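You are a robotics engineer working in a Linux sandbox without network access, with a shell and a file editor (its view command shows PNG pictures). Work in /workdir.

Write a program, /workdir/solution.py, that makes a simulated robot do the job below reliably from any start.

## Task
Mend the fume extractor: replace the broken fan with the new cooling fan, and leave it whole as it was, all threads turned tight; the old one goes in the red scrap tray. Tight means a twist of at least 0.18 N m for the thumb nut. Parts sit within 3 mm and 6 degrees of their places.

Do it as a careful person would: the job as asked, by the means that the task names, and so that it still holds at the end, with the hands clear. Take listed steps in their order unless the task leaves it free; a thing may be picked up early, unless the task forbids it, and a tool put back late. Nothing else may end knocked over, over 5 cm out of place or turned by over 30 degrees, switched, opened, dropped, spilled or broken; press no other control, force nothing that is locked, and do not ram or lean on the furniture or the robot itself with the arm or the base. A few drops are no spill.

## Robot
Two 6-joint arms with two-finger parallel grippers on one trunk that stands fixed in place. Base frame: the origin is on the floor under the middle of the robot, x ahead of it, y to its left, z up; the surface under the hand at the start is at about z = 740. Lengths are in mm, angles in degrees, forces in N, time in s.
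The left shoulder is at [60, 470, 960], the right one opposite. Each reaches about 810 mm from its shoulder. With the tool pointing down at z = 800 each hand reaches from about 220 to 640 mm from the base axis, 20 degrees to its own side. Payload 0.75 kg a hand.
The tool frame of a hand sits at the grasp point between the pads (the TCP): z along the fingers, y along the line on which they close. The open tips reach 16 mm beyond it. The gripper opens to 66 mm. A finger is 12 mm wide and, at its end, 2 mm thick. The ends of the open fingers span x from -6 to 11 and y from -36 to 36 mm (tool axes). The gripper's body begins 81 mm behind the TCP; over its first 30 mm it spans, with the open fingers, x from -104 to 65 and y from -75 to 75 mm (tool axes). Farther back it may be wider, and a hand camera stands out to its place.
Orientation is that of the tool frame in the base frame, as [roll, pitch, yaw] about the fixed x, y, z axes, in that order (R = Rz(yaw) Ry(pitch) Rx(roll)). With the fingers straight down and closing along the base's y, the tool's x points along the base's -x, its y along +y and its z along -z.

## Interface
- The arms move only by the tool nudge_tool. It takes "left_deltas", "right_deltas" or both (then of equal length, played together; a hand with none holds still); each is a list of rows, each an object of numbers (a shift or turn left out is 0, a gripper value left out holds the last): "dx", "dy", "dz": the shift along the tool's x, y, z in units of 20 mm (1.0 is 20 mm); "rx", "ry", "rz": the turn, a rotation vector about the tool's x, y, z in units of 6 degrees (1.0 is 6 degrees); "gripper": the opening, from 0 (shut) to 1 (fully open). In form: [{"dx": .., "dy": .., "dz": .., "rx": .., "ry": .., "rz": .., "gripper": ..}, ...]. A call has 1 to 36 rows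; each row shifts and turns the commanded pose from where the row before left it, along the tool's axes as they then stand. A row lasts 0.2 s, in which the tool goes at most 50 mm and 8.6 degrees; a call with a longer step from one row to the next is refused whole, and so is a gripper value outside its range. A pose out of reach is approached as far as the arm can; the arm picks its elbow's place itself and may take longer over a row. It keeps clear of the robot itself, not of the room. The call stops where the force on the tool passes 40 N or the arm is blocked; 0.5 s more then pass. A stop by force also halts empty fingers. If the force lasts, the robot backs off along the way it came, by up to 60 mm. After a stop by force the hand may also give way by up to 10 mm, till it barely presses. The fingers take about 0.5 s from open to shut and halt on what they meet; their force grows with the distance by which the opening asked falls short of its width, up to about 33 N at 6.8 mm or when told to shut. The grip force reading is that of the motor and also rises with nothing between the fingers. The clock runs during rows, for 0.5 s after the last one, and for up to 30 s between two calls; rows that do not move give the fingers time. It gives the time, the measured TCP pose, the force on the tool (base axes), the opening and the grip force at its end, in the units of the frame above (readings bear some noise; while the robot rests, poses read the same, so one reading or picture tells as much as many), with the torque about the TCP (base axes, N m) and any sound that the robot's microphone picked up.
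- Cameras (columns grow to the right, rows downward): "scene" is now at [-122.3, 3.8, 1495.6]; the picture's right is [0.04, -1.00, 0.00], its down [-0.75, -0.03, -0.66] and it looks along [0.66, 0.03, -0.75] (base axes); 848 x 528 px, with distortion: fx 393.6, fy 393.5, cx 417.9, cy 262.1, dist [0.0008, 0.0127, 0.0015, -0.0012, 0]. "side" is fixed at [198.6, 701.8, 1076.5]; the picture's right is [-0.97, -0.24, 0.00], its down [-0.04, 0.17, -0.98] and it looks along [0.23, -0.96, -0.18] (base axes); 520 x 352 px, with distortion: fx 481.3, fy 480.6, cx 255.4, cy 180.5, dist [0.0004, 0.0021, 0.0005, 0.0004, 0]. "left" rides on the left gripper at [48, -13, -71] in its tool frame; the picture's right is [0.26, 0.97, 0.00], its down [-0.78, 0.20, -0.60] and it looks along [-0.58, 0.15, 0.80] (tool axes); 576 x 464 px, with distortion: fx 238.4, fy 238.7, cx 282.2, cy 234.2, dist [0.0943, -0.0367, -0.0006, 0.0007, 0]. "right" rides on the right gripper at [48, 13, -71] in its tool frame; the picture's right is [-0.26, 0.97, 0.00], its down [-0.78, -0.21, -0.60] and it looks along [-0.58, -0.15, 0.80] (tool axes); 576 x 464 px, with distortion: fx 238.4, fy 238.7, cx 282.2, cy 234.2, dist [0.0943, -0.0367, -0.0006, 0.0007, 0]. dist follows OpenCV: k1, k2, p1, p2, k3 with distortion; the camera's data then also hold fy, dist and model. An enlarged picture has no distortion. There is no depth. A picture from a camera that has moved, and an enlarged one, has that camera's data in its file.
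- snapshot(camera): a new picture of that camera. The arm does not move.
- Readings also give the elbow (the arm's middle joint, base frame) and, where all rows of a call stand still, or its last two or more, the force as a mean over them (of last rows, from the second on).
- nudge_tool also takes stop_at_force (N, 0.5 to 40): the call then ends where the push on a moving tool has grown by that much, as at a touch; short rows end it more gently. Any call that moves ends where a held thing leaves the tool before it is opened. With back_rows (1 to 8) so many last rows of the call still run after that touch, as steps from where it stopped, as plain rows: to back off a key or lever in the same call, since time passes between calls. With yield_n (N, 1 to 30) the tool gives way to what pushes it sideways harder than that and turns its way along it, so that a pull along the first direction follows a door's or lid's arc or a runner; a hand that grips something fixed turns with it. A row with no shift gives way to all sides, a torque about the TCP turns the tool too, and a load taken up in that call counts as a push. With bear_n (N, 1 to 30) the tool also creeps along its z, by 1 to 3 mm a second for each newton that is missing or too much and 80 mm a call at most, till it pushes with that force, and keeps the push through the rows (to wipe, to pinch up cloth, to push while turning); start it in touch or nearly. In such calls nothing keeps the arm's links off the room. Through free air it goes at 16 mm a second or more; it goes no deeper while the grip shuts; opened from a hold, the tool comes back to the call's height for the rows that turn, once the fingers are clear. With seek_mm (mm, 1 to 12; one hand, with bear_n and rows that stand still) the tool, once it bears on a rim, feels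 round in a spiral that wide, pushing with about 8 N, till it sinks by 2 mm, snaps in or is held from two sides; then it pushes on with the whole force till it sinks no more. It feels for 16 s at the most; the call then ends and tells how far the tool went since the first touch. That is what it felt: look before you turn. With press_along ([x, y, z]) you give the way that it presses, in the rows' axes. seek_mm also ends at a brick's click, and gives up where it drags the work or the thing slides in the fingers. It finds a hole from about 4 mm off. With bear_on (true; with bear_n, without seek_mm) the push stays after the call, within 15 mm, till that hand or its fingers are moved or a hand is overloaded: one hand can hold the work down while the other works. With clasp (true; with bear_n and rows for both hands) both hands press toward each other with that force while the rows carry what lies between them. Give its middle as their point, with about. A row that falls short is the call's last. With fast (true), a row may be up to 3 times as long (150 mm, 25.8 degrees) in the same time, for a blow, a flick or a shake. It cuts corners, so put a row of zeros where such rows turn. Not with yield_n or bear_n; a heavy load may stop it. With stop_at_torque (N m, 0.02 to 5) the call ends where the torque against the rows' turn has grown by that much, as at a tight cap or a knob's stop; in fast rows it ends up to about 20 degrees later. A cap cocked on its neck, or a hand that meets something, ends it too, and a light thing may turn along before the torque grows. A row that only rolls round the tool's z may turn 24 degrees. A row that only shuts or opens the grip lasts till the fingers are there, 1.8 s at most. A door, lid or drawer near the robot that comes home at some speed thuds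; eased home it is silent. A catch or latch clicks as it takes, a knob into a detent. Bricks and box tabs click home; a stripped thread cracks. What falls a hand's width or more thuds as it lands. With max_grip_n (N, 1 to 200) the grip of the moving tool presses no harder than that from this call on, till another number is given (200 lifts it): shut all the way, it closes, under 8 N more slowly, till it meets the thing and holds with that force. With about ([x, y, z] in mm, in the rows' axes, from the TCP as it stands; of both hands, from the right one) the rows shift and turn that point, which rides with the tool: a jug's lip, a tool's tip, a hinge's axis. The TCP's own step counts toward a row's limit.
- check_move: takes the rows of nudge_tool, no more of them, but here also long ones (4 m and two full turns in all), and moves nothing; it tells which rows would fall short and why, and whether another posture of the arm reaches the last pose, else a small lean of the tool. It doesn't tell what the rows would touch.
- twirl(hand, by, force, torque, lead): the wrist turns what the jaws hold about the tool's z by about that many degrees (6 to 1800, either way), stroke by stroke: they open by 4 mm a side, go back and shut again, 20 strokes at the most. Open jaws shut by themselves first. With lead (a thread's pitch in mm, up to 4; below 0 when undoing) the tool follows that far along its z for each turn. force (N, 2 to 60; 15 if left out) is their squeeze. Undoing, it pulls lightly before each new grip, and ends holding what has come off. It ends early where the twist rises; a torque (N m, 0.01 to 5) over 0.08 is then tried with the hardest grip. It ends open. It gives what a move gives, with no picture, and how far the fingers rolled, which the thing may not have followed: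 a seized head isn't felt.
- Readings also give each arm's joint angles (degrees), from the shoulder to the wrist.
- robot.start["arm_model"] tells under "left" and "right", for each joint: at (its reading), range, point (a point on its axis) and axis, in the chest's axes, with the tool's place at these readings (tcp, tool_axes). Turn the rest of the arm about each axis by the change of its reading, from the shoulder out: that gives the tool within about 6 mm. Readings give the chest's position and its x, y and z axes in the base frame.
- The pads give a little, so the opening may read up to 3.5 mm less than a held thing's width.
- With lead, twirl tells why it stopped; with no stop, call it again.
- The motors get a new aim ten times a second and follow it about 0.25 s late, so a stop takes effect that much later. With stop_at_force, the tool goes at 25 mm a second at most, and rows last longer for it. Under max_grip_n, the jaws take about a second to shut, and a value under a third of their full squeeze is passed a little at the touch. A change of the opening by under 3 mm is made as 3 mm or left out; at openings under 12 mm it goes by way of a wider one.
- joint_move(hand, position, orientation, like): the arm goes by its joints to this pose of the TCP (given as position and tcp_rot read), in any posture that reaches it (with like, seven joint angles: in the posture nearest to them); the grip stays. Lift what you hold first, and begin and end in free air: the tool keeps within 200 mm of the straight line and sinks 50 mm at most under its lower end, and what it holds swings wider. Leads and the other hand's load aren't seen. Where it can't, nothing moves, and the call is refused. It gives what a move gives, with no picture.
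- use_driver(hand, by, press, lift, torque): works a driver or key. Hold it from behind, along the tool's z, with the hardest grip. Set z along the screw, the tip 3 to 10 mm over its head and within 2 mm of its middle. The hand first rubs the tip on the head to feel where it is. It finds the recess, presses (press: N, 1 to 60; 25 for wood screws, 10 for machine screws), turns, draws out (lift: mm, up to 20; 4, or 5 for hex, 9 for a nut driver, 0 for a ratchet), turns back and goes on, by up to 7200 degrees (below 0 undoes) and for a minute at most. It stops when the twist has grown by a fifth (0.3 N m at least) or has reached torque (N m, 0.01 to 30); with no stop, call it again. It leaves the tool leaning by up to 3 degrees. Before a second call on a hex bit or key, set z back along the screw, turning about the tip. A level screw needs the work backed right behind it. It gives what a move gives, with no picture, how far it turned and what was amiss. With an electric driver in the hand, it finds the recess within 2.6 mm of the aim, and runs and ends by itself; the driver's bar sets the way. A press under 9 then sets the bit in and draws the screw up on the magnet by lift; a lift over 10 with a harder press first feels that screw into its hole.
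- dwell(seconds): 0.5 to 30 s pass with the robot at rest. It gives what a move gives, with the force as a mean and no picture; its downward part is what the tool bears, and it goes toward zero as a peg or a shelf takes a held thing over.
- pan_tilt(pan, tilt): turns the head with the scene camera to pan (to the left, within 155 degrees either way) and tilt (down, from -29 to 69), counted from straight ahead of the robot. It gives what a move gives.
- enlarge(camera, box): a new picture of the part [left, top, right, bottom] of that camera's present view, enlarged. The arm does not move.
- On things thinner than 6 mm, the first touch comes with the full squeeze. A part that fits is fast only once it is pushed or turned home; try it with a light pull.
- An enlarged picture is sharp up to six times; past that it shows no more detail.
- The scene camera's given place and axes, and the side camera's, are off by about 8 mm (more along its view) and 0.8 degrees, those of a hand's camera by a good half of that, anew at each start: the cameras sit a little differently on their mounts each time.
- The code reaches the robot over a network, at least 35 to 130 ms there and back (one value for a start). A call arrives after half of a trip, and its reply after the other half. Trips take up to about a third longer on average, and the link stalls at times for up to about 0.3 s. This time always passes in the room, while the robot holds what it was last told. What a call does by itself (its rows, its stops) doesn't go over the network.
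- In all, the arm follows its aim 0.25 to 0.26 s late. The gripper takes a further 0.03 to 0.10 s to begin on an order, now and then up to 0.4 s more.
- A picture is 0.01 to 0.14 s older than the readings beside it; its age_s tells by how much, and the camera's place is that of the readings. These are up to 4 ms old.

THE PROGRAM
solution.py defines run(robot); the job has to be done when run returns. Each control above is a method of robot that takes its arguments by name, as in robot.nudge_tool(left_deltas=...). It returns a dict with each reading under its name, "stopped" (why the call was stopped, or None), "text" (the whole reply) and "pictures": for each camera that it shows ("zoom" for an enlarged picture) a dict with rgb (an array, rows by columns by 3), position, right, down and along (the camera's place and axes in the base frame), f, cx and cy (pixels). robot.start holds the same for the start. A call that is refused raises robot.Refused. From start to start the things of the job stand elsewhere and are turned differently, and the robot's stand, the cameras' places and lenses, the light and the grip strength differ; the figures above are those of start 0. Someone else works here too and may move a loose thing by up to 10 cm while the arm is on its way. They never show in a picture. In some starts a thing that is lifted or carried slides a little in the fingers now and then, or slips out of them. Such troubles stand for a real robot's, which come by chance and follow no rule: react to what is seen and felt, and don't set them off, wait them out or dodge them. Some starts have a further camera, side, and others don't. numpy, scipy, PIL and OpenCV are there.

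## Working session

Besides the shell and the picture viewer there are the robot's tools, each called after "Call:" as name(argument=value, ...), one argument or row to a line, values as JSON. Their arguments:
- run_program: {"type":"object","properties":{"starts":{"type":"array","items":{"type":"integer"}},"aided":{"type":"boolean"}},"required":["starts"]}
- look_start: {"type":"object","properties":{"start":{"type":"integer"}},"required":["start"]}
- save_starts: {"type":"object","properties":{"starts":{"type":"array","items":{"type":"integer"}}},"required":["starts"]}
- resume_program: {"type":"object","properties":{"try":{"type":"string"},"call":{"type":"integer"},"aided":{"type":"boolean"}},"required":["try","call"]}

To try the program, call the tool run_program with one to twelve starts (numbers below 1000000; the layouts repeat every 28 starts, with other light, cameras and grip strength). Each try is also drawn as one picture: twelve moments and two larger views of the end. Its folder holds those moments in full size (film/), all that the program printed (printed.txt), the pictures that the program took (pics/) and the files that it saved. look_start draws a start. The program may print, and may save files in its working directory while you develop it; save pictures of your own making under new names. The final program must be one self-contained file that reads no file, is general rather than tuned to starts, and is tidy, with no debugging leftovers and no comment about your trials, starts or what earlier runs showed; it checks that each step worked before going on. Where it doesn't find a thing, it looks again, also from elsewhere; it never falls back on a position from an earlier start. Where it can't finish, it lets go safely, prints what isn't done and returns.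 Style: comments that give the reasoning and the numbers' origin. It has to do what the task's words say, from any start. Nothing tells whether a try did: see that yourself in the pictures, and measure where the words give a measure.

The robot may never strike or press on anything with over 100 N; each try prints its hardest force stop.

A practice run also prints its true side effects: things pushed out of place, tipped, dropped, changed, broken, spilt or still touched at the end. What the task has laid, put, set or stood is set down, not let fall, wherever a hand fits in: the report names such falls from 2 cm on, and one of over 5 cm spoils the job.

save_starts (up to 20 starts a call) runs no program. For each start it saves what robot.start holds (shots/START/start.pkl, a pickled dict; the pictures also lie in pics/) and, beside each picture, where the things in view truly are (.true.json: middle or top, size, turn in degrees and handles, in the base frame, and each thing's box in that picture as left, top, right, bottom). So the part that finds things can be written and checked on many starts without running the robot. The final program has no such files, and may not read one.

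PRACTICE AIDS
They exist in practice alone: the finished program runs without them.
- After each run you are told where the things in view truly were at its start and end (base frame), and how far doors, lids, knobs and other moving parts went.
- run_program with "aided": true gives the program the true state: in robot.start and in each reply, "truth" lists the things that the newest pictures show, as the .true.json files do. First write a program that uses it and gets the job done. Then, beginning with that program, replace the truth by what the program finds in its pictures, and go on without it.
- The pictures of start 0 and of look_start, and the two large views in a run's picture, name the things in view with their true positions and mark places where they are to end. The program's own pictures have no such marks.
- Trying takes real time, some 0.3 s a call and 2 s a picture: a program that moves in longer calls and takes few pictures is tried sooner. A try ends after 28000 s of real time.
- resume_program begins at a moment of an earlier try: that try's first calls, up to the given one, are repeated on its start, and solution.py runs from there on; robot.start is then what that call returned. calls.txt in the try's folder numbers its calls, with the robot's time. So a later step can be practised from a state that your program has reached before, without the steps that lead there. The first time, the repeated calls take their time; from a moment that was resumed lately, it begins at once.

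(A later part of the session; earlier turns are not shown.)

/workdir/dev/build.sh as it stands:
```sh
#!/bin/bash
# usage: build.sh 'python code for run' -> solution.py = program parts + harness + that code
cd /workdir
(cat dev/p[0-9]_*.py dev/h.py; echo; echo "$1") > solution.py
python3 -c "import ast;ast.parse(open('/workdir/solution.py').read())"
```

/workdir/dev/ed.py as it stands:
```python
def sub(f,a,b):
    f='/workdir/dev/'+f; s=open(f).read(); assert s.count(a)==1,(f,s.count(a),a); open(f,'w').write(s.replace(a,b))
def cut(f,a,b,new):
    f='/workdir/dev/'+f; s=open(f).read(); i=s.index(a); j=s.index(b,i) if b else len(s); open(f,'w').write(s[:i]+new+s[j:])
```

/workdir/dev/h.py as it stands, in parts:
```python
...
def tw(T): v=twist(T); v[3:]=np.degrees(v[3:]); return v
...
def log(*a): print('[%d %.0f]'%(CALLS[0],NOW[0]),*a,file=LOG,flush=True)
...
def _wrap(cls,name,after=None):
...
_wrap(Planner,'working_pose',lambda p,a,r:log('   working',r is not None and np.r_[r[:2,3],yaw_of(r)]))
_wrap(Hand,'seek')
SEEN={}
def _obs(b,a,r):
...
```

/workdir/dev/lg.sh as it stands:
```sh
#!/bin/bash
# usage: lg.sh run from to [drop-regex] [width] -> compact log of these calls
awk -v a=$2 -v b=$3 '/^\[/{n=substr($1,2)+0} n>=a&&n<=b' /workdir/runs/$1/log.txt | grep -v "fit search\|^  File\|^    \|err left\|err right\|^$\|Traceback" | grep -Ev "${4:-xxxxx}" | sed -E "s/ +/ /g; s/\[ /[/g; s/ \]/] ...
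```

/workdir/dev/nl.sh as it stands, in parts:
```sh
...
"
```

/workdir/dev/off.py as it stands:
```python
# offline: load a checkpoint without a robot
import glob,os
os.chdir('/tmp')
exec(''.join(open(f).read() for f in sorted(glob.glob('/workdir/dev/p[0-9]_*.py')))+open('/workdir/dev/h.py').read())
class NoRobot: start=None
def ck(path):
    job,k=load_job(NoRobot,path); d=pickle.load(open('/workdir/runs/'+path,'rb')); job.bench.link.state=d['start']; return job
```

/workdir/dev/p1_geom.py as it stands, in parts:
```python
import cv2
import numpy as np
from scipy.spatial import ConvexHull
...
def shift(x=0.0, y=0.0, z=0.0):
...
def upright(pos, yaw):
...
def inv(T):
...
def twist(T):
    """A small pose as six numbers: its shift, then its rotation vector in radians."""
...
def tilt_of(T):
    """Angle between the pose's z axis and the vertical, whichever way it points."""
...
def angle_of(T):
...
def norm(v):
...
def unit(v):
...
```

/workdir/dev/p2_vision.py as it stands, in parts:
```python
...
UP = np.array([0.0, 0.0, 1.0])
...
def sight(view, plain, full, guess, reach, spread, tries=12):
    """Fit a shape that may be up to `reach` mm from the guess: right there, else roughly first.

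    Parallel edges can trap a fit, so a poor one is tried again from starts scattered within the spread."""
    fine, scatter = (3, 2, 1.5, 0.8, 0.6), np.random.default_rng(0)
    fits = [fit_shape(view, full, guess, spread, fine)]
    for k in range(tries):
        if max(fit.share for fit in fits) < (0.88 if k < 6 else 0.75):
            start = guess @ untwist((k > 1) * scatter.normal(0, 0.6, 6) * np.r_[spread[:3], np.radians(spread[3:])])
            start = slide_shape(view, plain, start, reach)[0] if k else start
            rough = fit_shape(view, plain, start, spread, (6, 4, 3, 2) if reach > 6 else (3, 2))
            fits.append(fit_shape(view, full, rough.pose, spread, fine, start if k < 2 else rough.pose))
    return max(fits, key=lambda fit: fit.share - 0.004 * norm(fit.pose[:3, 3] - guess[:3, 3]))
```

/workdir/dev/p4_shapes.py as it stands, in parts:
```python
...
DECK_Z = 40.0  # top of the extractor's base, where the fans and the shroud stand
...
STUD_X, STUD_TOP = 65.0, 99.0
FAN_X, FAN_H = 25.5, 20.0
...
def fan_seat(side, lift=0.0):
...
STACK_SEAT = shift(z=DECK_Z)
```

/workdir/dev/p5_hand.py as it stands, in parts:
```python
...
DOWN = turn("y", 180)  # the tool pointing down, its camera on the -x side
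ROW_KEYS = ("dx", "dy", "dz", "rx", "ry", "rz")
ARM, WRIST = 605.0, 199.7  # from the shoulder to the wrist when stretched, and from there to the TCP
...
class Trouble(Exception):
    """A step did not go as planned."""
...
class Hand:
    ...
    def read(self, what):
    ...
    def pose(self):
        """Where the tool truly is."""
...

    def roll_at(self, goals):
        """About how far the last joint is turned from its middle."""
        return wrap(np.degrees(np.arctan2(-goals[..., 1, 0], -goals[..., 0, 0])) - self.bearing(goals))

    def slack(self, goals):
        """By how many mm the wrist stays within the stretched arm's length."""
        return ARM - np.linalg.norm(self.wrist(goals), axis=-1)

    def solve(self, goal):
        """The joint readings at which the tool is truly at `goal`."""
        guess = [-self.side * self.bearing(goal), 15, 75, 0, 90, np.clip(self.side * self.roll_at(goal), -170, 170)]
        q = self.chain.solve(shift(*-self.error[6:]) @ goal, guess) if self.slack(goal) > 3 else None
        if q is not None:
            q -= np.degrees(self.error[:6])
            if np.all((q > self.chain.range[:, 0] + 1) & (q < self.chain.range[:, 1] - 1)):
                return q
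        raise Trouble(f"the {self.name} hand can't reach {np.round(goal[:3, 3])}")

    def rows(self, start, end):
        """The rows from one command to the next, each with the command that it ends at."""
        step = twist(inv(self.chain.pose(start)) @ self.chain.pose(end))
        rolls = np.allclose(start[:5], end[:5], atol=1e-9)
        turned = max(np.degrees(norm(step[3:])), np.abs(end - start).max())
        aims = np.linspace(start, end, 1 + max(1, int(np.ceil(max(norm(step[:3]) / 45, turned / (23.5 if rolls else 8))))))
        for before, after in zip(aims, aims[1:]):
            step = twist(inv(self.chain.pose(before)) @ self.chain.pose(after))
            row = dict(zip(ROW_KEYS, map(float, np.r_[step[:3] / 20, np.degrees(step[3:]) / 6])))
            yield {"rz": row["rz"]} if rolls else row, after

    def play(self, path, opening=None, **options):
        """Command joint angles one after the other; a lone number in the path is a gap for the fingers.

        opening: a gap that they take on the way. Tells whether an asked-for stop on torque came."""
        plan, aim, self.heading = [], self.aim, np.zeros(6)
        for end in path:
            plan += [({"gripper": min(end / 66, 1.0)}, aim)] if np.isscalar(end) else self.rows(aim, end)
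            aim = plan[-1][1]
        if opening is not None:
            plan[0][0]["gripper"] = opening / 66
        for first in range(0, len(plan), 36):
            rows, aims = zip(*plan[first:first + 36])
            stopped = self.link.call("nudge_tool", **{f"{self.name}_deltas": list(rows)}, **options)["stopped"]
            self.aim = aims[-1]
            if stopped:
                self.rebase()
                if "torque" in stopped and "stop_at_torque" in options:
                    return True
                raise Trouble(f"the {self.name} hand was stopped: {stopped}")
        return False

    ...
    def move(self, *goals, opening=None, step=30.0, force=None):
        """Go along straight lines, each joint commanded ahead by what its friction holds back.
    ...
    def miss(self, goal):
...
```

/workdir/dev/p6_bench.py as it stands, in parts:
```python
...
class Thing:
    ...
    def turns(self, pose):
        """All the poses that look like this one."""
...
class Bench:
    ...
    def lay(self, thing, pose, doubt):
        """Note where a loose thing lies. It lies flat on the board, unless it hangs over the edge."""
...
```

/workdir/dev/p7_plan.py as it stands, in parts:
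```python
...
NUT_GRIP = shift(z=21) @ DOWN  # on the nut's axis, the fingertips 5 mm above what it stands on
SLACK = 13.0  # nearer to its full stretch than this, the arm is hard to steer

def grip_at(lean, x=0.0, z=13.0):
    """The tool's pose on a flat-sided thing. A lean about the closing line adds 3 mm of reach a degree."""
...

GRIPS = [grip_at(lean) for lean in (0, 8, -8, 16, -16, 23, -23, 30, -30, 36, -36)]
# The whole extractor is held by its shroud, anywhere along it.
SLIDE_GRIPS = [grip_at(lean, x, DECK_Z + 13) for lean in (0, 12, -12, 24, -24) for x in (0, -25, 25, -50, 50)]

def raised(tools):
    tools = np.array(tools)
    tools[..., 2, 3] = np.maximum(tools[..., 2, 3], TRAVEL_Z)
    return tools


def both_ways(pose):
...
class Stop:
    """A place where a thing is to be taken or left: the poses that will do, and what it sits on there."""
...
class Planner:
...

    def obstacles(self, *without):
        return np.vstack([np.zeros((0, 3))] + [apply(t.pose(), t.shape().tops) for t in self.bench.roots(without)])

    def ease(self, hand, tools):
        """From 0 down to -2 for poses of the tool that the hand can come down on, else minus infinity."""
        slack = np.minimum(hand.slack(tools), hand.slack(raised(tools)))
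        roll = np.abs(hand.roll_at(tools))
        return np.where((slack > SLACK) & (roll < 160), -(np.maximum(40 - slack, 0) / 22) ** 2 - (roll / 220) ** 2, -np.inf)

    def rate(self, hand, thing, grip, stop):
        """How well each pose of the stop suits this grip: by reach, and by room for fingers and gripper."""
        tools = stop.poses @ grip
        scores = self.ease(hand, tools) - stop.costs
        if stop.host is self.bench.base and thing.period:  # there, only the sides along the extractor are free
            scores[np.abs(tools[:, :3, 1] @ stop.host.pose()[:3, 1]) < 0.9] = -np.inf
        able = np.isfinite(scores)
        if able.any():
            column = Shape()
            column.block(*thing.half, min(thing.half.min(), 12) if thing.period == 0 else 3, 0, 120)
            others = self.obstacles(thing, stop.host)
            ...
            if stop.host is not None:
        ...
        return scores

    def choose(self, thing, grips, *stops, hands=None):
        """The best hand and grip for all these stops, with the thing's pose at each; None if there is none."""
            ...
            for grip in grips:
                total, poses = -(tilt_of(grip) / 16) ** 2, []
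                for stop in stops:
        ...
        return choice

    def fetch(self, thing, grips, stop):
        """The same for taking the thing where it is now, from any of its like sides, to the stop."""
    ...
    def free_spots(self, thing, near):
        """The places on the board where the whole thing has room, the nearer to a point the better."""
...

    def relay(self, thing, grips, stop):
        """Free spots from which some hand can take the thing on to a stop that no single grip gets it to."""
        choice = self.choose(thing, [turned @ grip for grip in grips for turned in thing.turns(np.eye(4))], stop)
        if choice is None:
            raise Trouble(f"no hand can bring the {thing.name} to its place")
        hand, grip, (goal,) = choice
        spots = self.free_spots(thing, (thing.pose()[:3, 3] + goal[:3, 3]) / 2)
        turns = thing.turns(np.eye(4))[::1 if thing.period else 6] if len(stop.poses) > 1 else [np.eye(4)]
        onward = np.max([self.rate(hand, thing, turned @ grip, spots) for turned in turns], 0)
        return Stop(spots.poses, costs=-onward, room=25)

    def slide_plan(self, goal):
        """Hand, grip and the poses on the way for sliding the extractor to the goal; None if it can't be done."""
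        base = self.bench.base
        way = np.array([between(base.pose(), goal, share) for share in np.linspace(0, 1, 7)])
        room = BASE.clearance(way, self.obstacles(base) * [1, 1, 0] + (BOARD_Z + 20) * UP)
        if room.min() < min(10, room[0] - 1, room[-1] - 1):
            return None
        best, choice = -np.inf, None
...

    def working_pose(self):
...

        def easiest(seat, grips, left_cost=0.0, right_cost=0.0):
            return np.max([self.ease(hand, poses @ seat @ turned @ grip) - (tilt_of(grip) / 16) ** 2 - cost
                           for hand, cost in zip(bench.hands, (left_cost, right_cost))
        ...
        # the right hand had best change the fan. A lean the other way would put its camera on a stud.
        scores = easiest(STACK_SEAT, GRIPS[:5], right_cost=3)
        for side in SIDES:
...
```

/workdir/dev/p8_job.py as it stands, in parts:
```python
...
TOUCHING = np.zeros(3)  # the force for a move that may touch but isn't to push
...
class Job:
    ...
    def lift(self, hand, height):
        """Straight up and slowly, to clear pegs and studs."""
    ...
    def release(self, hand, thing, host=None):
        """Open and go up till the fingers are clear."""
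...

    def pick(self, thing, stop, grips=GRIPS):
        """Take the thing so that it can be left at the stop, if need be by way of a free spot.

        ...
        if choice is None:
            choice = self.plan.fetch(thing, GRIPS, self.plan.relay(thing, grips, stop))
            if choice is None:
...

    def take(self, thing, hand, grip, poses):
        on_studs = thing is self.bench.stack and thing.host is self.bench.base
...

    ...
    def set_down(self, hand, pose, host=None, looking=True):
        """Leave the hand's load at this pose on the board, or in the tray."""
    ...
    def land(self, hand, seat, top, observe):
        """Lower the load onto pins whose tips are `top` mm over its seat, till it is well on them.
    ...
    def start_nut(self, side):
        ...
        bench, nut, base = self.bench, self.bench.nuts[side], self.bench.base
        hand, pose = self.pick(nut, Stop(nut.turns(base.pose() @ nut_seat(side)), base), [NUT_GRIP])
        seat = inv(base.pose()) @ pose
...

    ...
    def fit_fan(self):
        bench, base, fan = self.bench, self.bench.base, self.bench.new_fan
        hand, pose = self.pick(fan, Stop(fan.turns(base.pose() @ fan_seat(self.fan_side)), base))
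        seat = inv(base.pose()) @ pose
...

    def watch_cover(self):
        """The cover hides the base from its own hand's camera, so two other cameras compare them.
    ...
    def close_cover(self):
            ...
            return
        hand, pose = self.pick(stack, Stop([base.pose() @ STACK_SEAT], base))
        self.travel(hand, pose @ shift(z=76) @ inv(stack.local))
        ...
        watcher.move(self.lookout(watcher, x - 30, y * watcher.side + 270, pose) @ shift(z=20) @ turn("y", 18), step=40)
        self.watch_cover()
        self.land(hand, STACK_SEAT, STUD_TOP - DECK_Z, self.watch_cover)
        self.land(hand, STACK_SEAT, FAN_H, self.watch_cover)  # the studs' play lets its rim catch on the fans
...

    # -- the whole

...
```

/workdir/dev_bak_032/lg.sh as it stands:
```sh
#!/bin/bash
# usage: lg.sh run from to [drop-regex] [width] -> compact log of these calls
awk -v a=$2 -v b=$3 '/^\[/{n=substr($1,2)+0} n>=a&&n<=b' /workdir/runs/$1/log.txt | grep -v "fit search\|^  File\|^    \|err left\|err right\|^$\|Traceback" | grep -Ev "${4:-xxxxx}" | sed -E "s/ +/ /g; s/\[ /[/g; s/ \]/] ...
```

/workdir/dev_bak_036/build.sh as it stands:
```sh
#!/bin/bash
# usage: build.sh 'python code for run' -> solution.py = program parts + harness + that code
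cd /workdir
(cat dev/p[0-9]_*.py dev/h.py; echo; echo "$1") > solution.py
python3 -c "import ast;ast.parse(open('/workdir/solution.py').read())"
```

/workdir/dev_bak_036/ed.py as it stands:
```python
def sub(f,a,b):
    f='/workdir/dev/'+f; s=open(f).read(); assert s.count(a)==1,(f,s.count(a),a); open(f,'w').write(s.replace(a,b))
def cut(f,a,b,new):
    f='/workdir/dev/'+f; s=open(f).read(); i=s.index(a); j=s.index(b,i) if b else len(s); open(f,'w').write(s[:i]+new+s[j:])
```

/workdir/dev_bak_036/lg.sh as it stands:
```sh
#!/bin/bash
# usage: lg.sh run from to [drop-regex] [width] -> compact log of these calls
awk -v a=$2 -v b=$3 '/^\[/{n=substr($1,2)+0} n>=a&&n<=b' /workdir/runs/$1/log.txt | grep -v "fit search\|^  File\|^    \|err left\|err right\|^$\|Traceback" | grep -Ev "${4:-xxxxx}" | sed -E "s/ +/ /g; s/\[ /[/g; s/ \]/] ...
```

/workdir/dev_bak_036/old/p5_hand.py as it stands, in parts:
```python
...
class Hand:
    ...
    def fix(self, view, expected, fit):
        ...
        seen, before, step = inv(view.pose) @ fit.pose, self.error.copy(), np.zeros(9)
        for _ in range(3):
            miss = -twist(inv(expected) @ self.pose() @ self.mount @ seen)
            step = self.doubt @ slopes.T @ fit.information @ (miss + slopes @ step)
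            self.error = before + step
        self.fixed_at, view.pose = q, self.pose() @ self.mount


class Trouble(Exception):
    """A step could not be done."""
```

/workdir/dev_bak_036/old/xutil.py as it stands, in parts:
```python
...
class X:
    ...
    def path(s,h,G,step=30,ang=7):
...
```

View /workdir/pics/a.png

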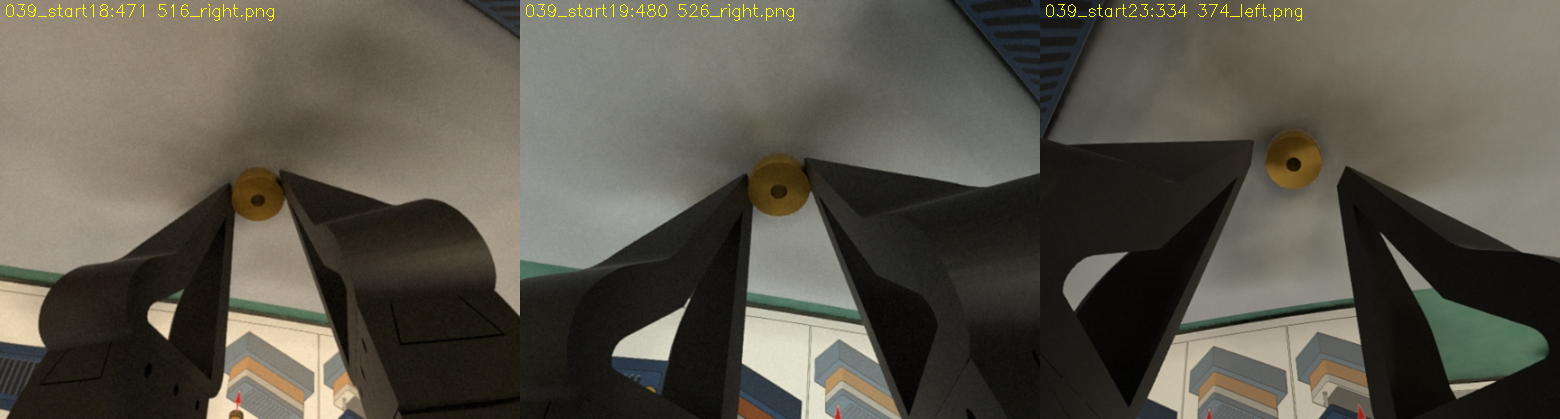

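```bash
cd /workdir/dev; n=$(grep "let_go" ../runs/039_start27/log.txt | head -1 | sed -E 's/^\[([0-9]+).*/\1/'); ./nl.sh 039_start27 $((n-16)) $((n+1)); grep "err right" ../runs/039_start27/log.txt | awk -v n=$n '{c=substr($1,2)+0} c<=n' | tail -2; ./lg.sh 039_start21 176 200 "fit survey" 150 | sed -E 's/(filter|grille|tray|shroud|broken|nut)\[\S+ ?//g'
```

```text
381 l 8 [38] [335.5 50.6 855.7] Tz -0.01 gap 38.0
382 fit look extractor 0.97 166 [0.8 -0.2 0.1 0. 0.3 0.1]
382 T base[369,-4,797]/-58/0 nut[335,51,842]/113/0 nut[483,-162,755]/90/0
382 LIFT 0.0 [0.6 0.9]
383 l 4 [335.8 49.3 886.7] Tz -0.02 gap 38.0
384 DONE extractor[372 -11 748 121] scrap[408 -316 748 104] cover[372 -11 788 121] new[385 -33 788 121] broken[409 -316 753 29] sound[359 11 788 121] 
384 STEP 10 screw on the second nut
384 choose thumb nut ('right', 'lean 0', [array([483.5, -165.6, 748. , 30.1]), array([405.5, -66.8, 835. , 61.2])])
384 grasp right thumb nut
385 l 32 [309.6 425.2 980.1] Tz 0.05 gap 38.0
386 r 13 [38] [482.1 -153.9 901.1] Tz 0.05 gap 37.6
387 r 7 [481.2 -154. 819.6] Tz 0.04 gap 37.6
388 fit look thumb nut 0.92 61 [-2.3 -3. -0.9 -0. -0. 0.]
389 r 6 [483.6 -158. 787.1] Tz -0.05 gap 37.6
390 fit look thumb nut 0.92 61 [-0.6 -0.1 0.5 0.2 0.7 0.]
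391 r 5 [481.4 -160.1 765.9] Tz -0.04 gap 37.6
392 .. .01/37.6 [484.8 -157.1 769.3]
393 r 2 [0] [485.6 -156. 770.2] Tz -0.04 gap 23.9
393 lift right
394 r 6 [487.6 -154.9 787.6] Tz 0.04 gap 23.9
395 fit find_load thumb nut 0.96 51 [-0.1 0. 0.1 1. 0. -0.]
395 T nut[485,-161,772]/91/0
396 r 14 [403.6 -53.5 928.2] Tz -0.03 gap 23.9
397 fit find_load thumb nut 0.75 45 [0.6 -0.1 2.5 -6.6 -16. -0.2]
397 fit look extractor 0.98 322 [7.7 -2.3 0.4 -0.1 -1.2 0.6]
397 T nut[404,-63,913]/122/1
397 let_go
397 choose thumb nut ('right', 'lean -15', [array([462.4, -126. , 748. , -60.3])])
397 set_down right
398 r 19 [465.4 -123.7 897.9] Tz 0.09 gap 23.9
[390 617]    err right [-0.5 -0.1  0.3  0.8  0.5  0.3] [ 2.3 -3.9  1.3]
[397 626]    err right [-0.5 -0.4  0.3 -0.2  1.3  0.8] [ 2.  -4.6 -0.3]
176 DONE extractor[404 131 748 169] scrap[596 -143 748 81] cover[397 353 748 134] new[441 -49 748 64] -142 754 36] sound[379 136 788 169] t
176 STEP 7 fit the new fan
176 choose new fan None
176 choose new fan ('left', 'lean 0', [array([428.9, 126.7, 788. , -10.6])])
176 choose new fan ('left', 'lean 30', [array([441.2, -48.7, 747.8, 63.7]), array([241. , 227.4, 748. , 44.3])])
176 grasp left new fan
177 r 18 [320.9 -401.6 977.6] F [4. 1.3 -0.3] Tz 0.01 gap 61.8 
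178 l 18 [62] [459.7 -34.1 897.5] F [-3.3 6.7 1.] Tz -0.01 gap 61.8 
179 l 6 [459.4 -32.2 823.9] F [0.7 -2.2 2.4] Tz 0.11 gap 61.8 
180 fit look new fan 0.86 169 [-4.8 2.4 0.5 -0.3 -2. -0.1]
181 l 6 [454.7 -36.5 789.8] F [-4.5 8.6 2.1] Tz 0.1 gap 61.8 
182 fit look new fan 0.85 175 [-0.2 -0.1 0.1 -0.1 -0. -0.1]
183 l 5 [454.6 -36.3 767.7] F [-4.8 8.2 3.] Tz 0.12 gap 61.8 
184 l 2 [0] [454.7 -36.2 767.9] F [0.3 -1.3 -0.2] Tz -0.05 gap 49.0 
184 lift left
185 l 5 [454. -35.8 781.9] F [5.6 -11. -5.] Tz -0.13 gap 49.0 q6 47.2 
186 fit find_load new fan 0.74 142 [-0.9 -0.1 0.6 -0. 1.1 -0.4]
186 T fan[450,-41,772]/-26/12
186 set_down left
187 l 27 [250.4 243.8 895.] F [2.3 -4.7 -1.8] Tz 0.02 gap 49.0 
188 l 27 [244. 238.1 805.9] F [0.9 -0.6 3.] Tz -0.02 gap 49.0 
189 fit find_load new fan 0.80 154 [-0. 0.1 -0. 0.1 -0.1 0.1]
189 T fan[245,234,798]/-45/3
190 l 7 [243.8 237.8 805.7] F [-1.3 -1.9 1.9] Tz -0.01 gap 49.0 
191 l 20 [243.8 238.1 797.] F [-1.8 3.5 0.8] Tz -0.04 gap 49.0 
191 release left new fan
192 l 7 [62] [242.6 238.8 824.6] F [0.3 -1.6 -0.7] Tz 0.07 gap 61.8 
193 l 36 [237.5 236.7 854.8] F [-3. 2.5 0.] Tz 0.06 gap 61.8 
194 l 11 [235.6 234.4 854.6] F [1.5 -1.2 -0.7] Tz -0.01 gap 61.8 
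195 fit look new fan 0.84 174 [-4.9 1.6 0.4 -1.1 -1.5 -1.1]
195 T fan[227,227,758]/-48/0
195 choose new fan ('left', 'lean 0', [array([233.4, 220.9, 748. , 42.2]), array([428.9, 126.7, 788. , 79.4])])
195 grasp left new fan
196 l 36 [62] [239.7 237.5 898.7] F [4.7 -2.6 -0.5] Tz -0.09 gap 61.8 
197 l 36 [235.8 238.9 897.4] F [2.9 -0.3 0.2] Tz -0.14 gap 61.8 q6 95.0 
198 l 26 [249.9 243.1 912.2] F [-2.3 3.4 -1.4] Tz 0.0 gap 61.8 
199 let_go
<run_path>.Trouble: nudge_tool was refused: row 1 steps farther than a row can; nothing moved
```

```bash
cd /workdir/dev; cat > /tmp/e3.py <<'EOF'
import sys; sys.path.insert(0,'/workdir/dev')
from ed import *
cut('p5_hand.py','    def roll_at(self, goals):','    def slack(self','''    def posture(self, goals):
        """About how far the wrist is bent down and its last joint is turned from the middle.

        Upper arm and forearm are nearly of one length, which tells the forearm's way."""
        wrist = self.wrist(goals)
        across, stretch = unit(np.cross(UP, wrist)), np.minimum(np.linalg.norm(wrist, axis=-1, keepdims=True) / ARM, 1)
        forearm = stretch * unit(wrist) + np.sqrt(1 - stretch ** 2) * np.cross(across, unit(wrist))
        hinge = np.cross(forearm, goals[..., :3, 2])
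        bend = np.arctan2(np.sum(hinge * across, -1), np.sum(forearm * goals[..., :3, 2], -1))
        roll = np.arctan2(-np.sum(hinge * goals[..., :3, 0], -1), np.sum(hinge * goals[..., :3, 1], -1))
        return np.degrees(bend), np.degrees(roll)

''')
sub('p5_hand.py','self.side * self.roll_at(goal)','self.side * self.posture(goal)[1]')
cut('p7_plan.py','        slack = np.minimum(hand.slack(tools)','    def rate(self','''        slack = np.minimum(hand.slack(tools), hand.slack(raised(tools)))
        bend, roll = hand.posture(tools)
        able = (slack > SLACK) & (np.abs(roll) < 160) & (bend > 30) & (bend < 105)  # a straight wrist would whirl
        return np.where(able, -(np.maximum(40 - slack, 0) / 22) ** 2 - (roll / 220) ** 2, -np.inf)

''')
cut('p7_plan.py','        choice = self.choose(thing, [turned @ grip for grip in grips for turned in thing.turns(np.eye(4))], stop)','    def slide_plan','''        spots = self.free_spots(thing, (thing.pose()[:3, 3] + stop.poses[0][:3, 3]) / 2)
        spots.costs, onward = 0.0, np.full(len(spots.poses), -np.inf)
        for hand in self.bench.hands:
            for grip in grips if len(stop.poses) > 1 else [flip @ grip for grip in grips for flip in both_ways(np.eye(4))]:
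                score = self.rate(hand, thing, grip, stop).max() - strain(grip)
                if np.isfinite(score):
                    onward = np.maximum(onward, score + self.rate(hand, thing, grip, spots))
        return Stop(spots.poses, costs=-onward, room=25)

''')
s=open('/workdir/dev/p7_plan.py').read()
s=s.replace('-(tilt_of(grip) / 16) ** 2','-strain(grip)').replace('- (tilt_of(grip) / 16) ** 2','- strain(grip)')
s=s.replace('def raised(tools):','''def strain(grip):
    """What a lean counts against a grip, on the scale of the planner's other scores."""
    return (tilt_of(grip) / 16) ** 2


def raised(tools):''')
s=s.replace('''SLACK = 13.0''','''CARRY_GRIP = shift(-2, 0, 19) @ DOWN  # a loose nut is held deeper, and in the middle of the pads
SLACK = 13.0''')
open('/workdir/dev/p7_plan.py','w').write(s)
sub('p8_job.py','base), [NUT_GRIP])','base), [CARRY_GRIP])')
sub('p8_job.py','self.plan.fetch(thing, GRIPS, self.plan.relay(thing, grips, stop))','self.plan.fetch(thing, grips, self.plan.relay(thing, grips, stop))')
sub('p2_vision.py','''    return max(fits, key=lambda fit: fit.share - 0.004 * norm(fit.pose[:3, 3] - guess[:3, 3]))''','''    return max(fits, key=lambda fit: fit.share - 0.004 * norm(fit.pose[:3, 3] - guess[:3, 3]) - 0.008 * angle_of(inv(guess) @ fit.pose))''')
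cut('p8_job.py','''        self.watch_cover()
        self.land(hand, STACK_SEAT, STUD_TOP''','    # -- the whole','''        for _ in range(3):
            self.watch_cover()
            self.land(hand, STACK_SEAT, STUD_TOP - DECK_Z, self.watch_cover)
            # From here the studs guide it, and a correction would only jam it. Their play lets its
            # rim catch on the fans, so it first goes just past their tops.
            seated = shift(z=base.pose()[2, 3] + DECK_Z - stack.pose()[2, 3]) @ hand.pose()
            if all(self.sinks_to(hand, shift(z=height) @ seated) for height in (FAN_H - 10, -2)):
                self.release(hand, stack, base)
                stack.local = STACK_SEAT
                return
            self.lift(hand, 68 - hand.miss(seated)[2])
        raise Trouble("the cover does not go down on the studs")

    def sinks_to(self, hand, goal):
        hand.move(goal, step=3, force=TOUCHING)
        return hand.miss(goal)[2] < 6

''')
sub('h.py',"_wrap(Hand,'seek')","_wrap(Hand,'seek')\n_wrap(Bench,'find_load',lambda b,a,r:log('   load',tw(inv(DOWN)@a[2].local)[:3]*[-1,1,-1],'tilt %.0f'%tilt_of(a[2].local)))")
EOF
python3 /tmp/e3.py; cat > t21.py <<'EOF'
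exec(open('/workdir/dev/off.py').read())
import time
job=ck('039_start14/ck7.pk'); b=job.bench; P=job.plan; h=b.left
print(h.chain.range.tolist())
rng=np.random.default_rng(0)
for _ in range(6):
    g=upright((rng.uniform(300,450),rng.uniform(50,300),800),rng.uniform(-180,180))@grip_at(rng.uniform(-30,30))
    try: print(np.round(h.posture(g),1),h.solve(g))
    except Trouble as e: print(np.round(h.posture(g),1),e)
for r in ('039_start14/ck7.pk','039_start21/ck7.pk'):
    job=ck(r); b=job.bench; P=job.plan; fan=b.new_fan; t=time.time()
    stop=Stop(fan.turns(b.base.pose() @ fan_seat(job.fan_side)), b.base)
    c=P.fetch(fan,GRIPS,P.relay(fan,GRIPS,stop)); print(time.time()-t)
    if c: b.lay(fan,c[2][1],2); P.fetch(fan,GRIPS,stop)
print(open('/tmp/log.txt').read())
EOF
python3 t21.py
```

```text
[[-175.0, 175.0], [-104.0, 70.0], [2.0, 178.0], [-175.0, 175.0], [-105.0, 126.0], [-175.0, 175.0]]
[  85.1 -130.6] [  40.4   47.9   66.4   18.6   86.5 -131.5]
[58.8 55.6] [ 25.4  26.3 103.    9.6  60.5  54.7]
[ 81.2 159.8] [ 41.4  33.3  94.8 -17.1  82.2 159.2]
[109.7 135.5] the left hand can't reach [429.  58. 822.]
[ 53.  -33.7] [ 40.4  30.   94.9  -1.8  54.  -34.4]
[ 52.  113.3] [ 57.7  29.8  95.8   5.1  53.2 112.4]
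3.6347038745880127
3.4745981693267822
[194 0]    choose new fan ('right', 'lean 23', [array([ 541.3, -110.1,  747.7,   54.7]), array([536. , -24.2, 748. , -45.4])])
[194 0]    choose new fan ('left', 'lean 36', [array([536. , -24.2, 748. , -45.4]), array([ 478.5,  142.8,  788. , -146.8])])
[176 0]    choose new fan ('left', 'lean -30', [array([441.2, -48.7, 747.8,  63.7]), array([227. , 241.7, 748. , -45.7])])
[176 0]    choose new fan ('left', 'lean 0', [array([227. , 241.7, 748. , -45.7]), array([428.9, 126.7, 788. , -10.6])])
```

```bash
cd /workdir/dev; cat > /tmp/e4.py <<'EOF'
import sys; sys.path.insert(0,'/workdir/dev')
from ed import *
sub('p7_plan.py','''        return np.where(able, -(np.maximum(40 - slack, 0) / 22) ** 2 - (roll / 220) ** 2, -np.inf)''',
'''        cramped = np.maximum(300 - tools[..., 0, 3], 0) / 40  # near the trunk
        return np.where(able, -(np.maximum(40 - slack, 0) / 22) ** 2 - (roll / 220) ** 2 - cramped ** 2, -np.inf)''')
sub('p7_plan.py','"""From 0 down to -2 for poses of the tool that the hand can come down on, else minus infinity."""','"""0 for poses of the tool that the hand comes down on with ease, less for others, minus infinity if it can\'t."""')
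cut('p7_plan.py','    def relay(self','    def slide_plan','''    def relay(self, thing, grips, stop):
        """The first leg on the way to a stop that no single grip gets the thing to, by one or two free spots."""
        middle = (thing.pose()[:3, 3] + stop.poses[0][:3, 3]) / 2
        for _ in range(2):
            spots = self.free_spots(thing, middle)
            onward = np.full(len(spots.poses), -np.inf)
            for hand in self.bench.hands:
                for grip in grips if thing.period < 180 else [flip @ grip for grip in grips for flip in both_ways(np.eye(4))]:
                    score = self.rate(hand, thing, grip, stop).max() - strain(grip)
                    if np.isfinite(score):
                        onward = np.maximum(onward, score + self.rate(hand, thing, grip, spots))
            stop, grips = Stop(spots.poses, costs=-onward, room=25), self.grips(thing)
            choice = self.fetch(thing, grips, stop)
            if choice is not None:
                return choice
        raise Trouble(f"no hand can bring the {thing.name} to its place")

''')
sub('p7_plan.py','''GRIPS = [grip_at(lean) for lean in (0, 8, -8, 16, -16, 23, -23, 30, -30, 36, -36)]
''','''LEANS = (0, 8, -8, 16, -16, 23, -23, 30, -30, 36, -36)
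''')
sub('p7_plan.py','''CARRY_GRIP = shift(-2, 0, 19) @ DOWN  # a loose nut is held deeper, and in the middle of the pads
''','')
sub('p7_plan.py','''    def obstacles(self''','''    def grips(self, thing, most=90):
        """Those that lean by so many degrees at most. A nut is low, so the fingers go as deep as they can."""
        return [grip_at(lean, z=13 if thing.period else 10 + abs(lean) / 12) for lean in LEANS if abs(lean) <= most]

    def obstacles(self''')
sub('p7_plan.py','easiest(STACK_SEAT, GRIPS[:5], right_cost=3)','easiest(STACK_SEAT, self.grips(bench.stack, 16), right_cost=3)')
cut('p8_job.py','    def pick(self','    def take(self','''    def pick(self, thing, stop, lean=90):
        """Take the thing so that it can be left at the stop with no more lean, if need be by way of free spots.

        Gives the hand and the pose that was chosen at the stop."""
        grips = self.plan.grips(thing, lean)
        for _ in range(4):
            choice = self.plan.fetch(thing, grips, stop)
            if choice is not None:
                return self.take(thing, *choice)
            self.set_down(*self.take(thing, *self.plan.relay(thing, grips, stop)))
        raise Trouble(f"the {thing.name} gets no nearer to its place")

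''')
sub('p8_job.py','base), [CARRY_GRIP])','base), lean=0)')
sub('p8_job.py','fan_seat(self.fan_side)), base))','fan_seat(self.fan_side)), base), lean=23)')
sub('p8_job.py','Stop([base.pose() @ STACK_SEAT], base))','Stop([base.pose() @ STACK_SEAT], base), lean=23)')
EOF
python3 /tmp/e4.py; grep -n "GRIPS" p*.py; cat > t21.py <<'EOF'
exec(open('/workdir/dev/off.py').read())
import time
for r in ('039_start14/ck7.pk','039_start21/ck7.pk'):
    job=ck(r); b=job.bench; P=job.plan; fan=b.new_fan; t=time.time()
    stop=Stop(fan.turns(b.base.pose() @ fan_seat(job.fan_side)), b.base); G=P.grips(fan,23)
    for _ in range(3):
        if P.fetch(fan,G,stop): break
        c=P.relay(fan,G,stop); print(time.time()-t); b.lay(fan,c[2][1],2)
print(open('/tmp/log.txt').read())
EOF
python3 t21.py
```

```text
p7_plan.py:19:SLIDE_GRIPS = [grip_at(lean, x, DECK_Z + 13) for lean in (0, 12, -12, 24, -24) for x in (0, -25, 25, -50, 50)]
p7_plan.py:141:            for grip in [flip @ grip for grip in SLIDE_GRIPS for flip in both_ways(np.eye(4))]:
6.783651113510132
9.21327829360962
3.611017942428589
[194 0]    choose new fan None
[194 0]    choose new fan None
[194 0]    choose new fan ('right', 'lean 23', [array([ 541.3, -110.1,  747.7,   54.7]), array([521.9,  -9.9, 748. , -45.4])])
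[194 0]    choose new fan None
[194 0]    choose new fan ('left', 'lean 30', [array([521.9,  -9.9, 748. , -45.4]), array([ 510.1,  287.2,  748. , -165.4])])
[194 0]    choose new fan ('left', 'lean -8', [array([ 510.1,  287.2,  748. , -165.4]), array([ 478.5,  142.8,  788. , -146.8])])
[176 0]    choose new fan None
[176 0]    choose new fan ('left', 'lean 30', [array([441.2, -48.7, 747.8,  63.7]), array([551.7, 195.5, 748. ,  14.3])])
[176 0]    choose new fan ('left', 'lean -8', [array([551.7, 195.5, 748. ,  14.3]), array([ 428.9,  126.7,  788. , -100.6])])
```

```bash
cd /workdir/dev; cat > /tmp/e5.py <<'EOF'
import sys; sys.path.insert(0,'/workdir/dev')
from ed import *
cut('p5_hand.py','        step = twist(inv(self.chain.pose(start)) @ self.chain.pose(end))','    def play(self','''        rolls = np.allclose(start[:5], end[:5], atol=1e-9)
        most = 23.5 if rolls else 8.0  # a row may turn by 8.6 degrees, or roll by 24, and go 50 mm
        for count in itertools.count(max(1, int(np.ceil(np.abs(end - start).max() / most)))):
            aims = np.linspace(start, end, count + 1)
            poses = [self.chain.pose(q) for q in aims]
            steps = np.array([twist(inv(before) @ after) for before, after in zip(poses, poses[1:])])
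            steps[:, 3:] = np.degrees(steps[:, 3:])
            if all(norm(step[:3]) < 45 and norm(step[3:]) < most + 0.1 for step in steps):
                rows = [dict(zip(ROW_KEYS, (step / [20, 20, 20, 6, 6, 6]).tolist())) for step in steps]
                return [({"rz": row["rz"]} if rolls else row, aim) for row, aim in zip(rows, aims[1:])]

''')
sub('p1_geom.py','import cv2\n','import itertools\n\nimport cv2\n')
EOF
python3 /tmp/e5.py; ./build.sh 'def run(robot): run_steps(robot)'
```

```text
(no output)
```

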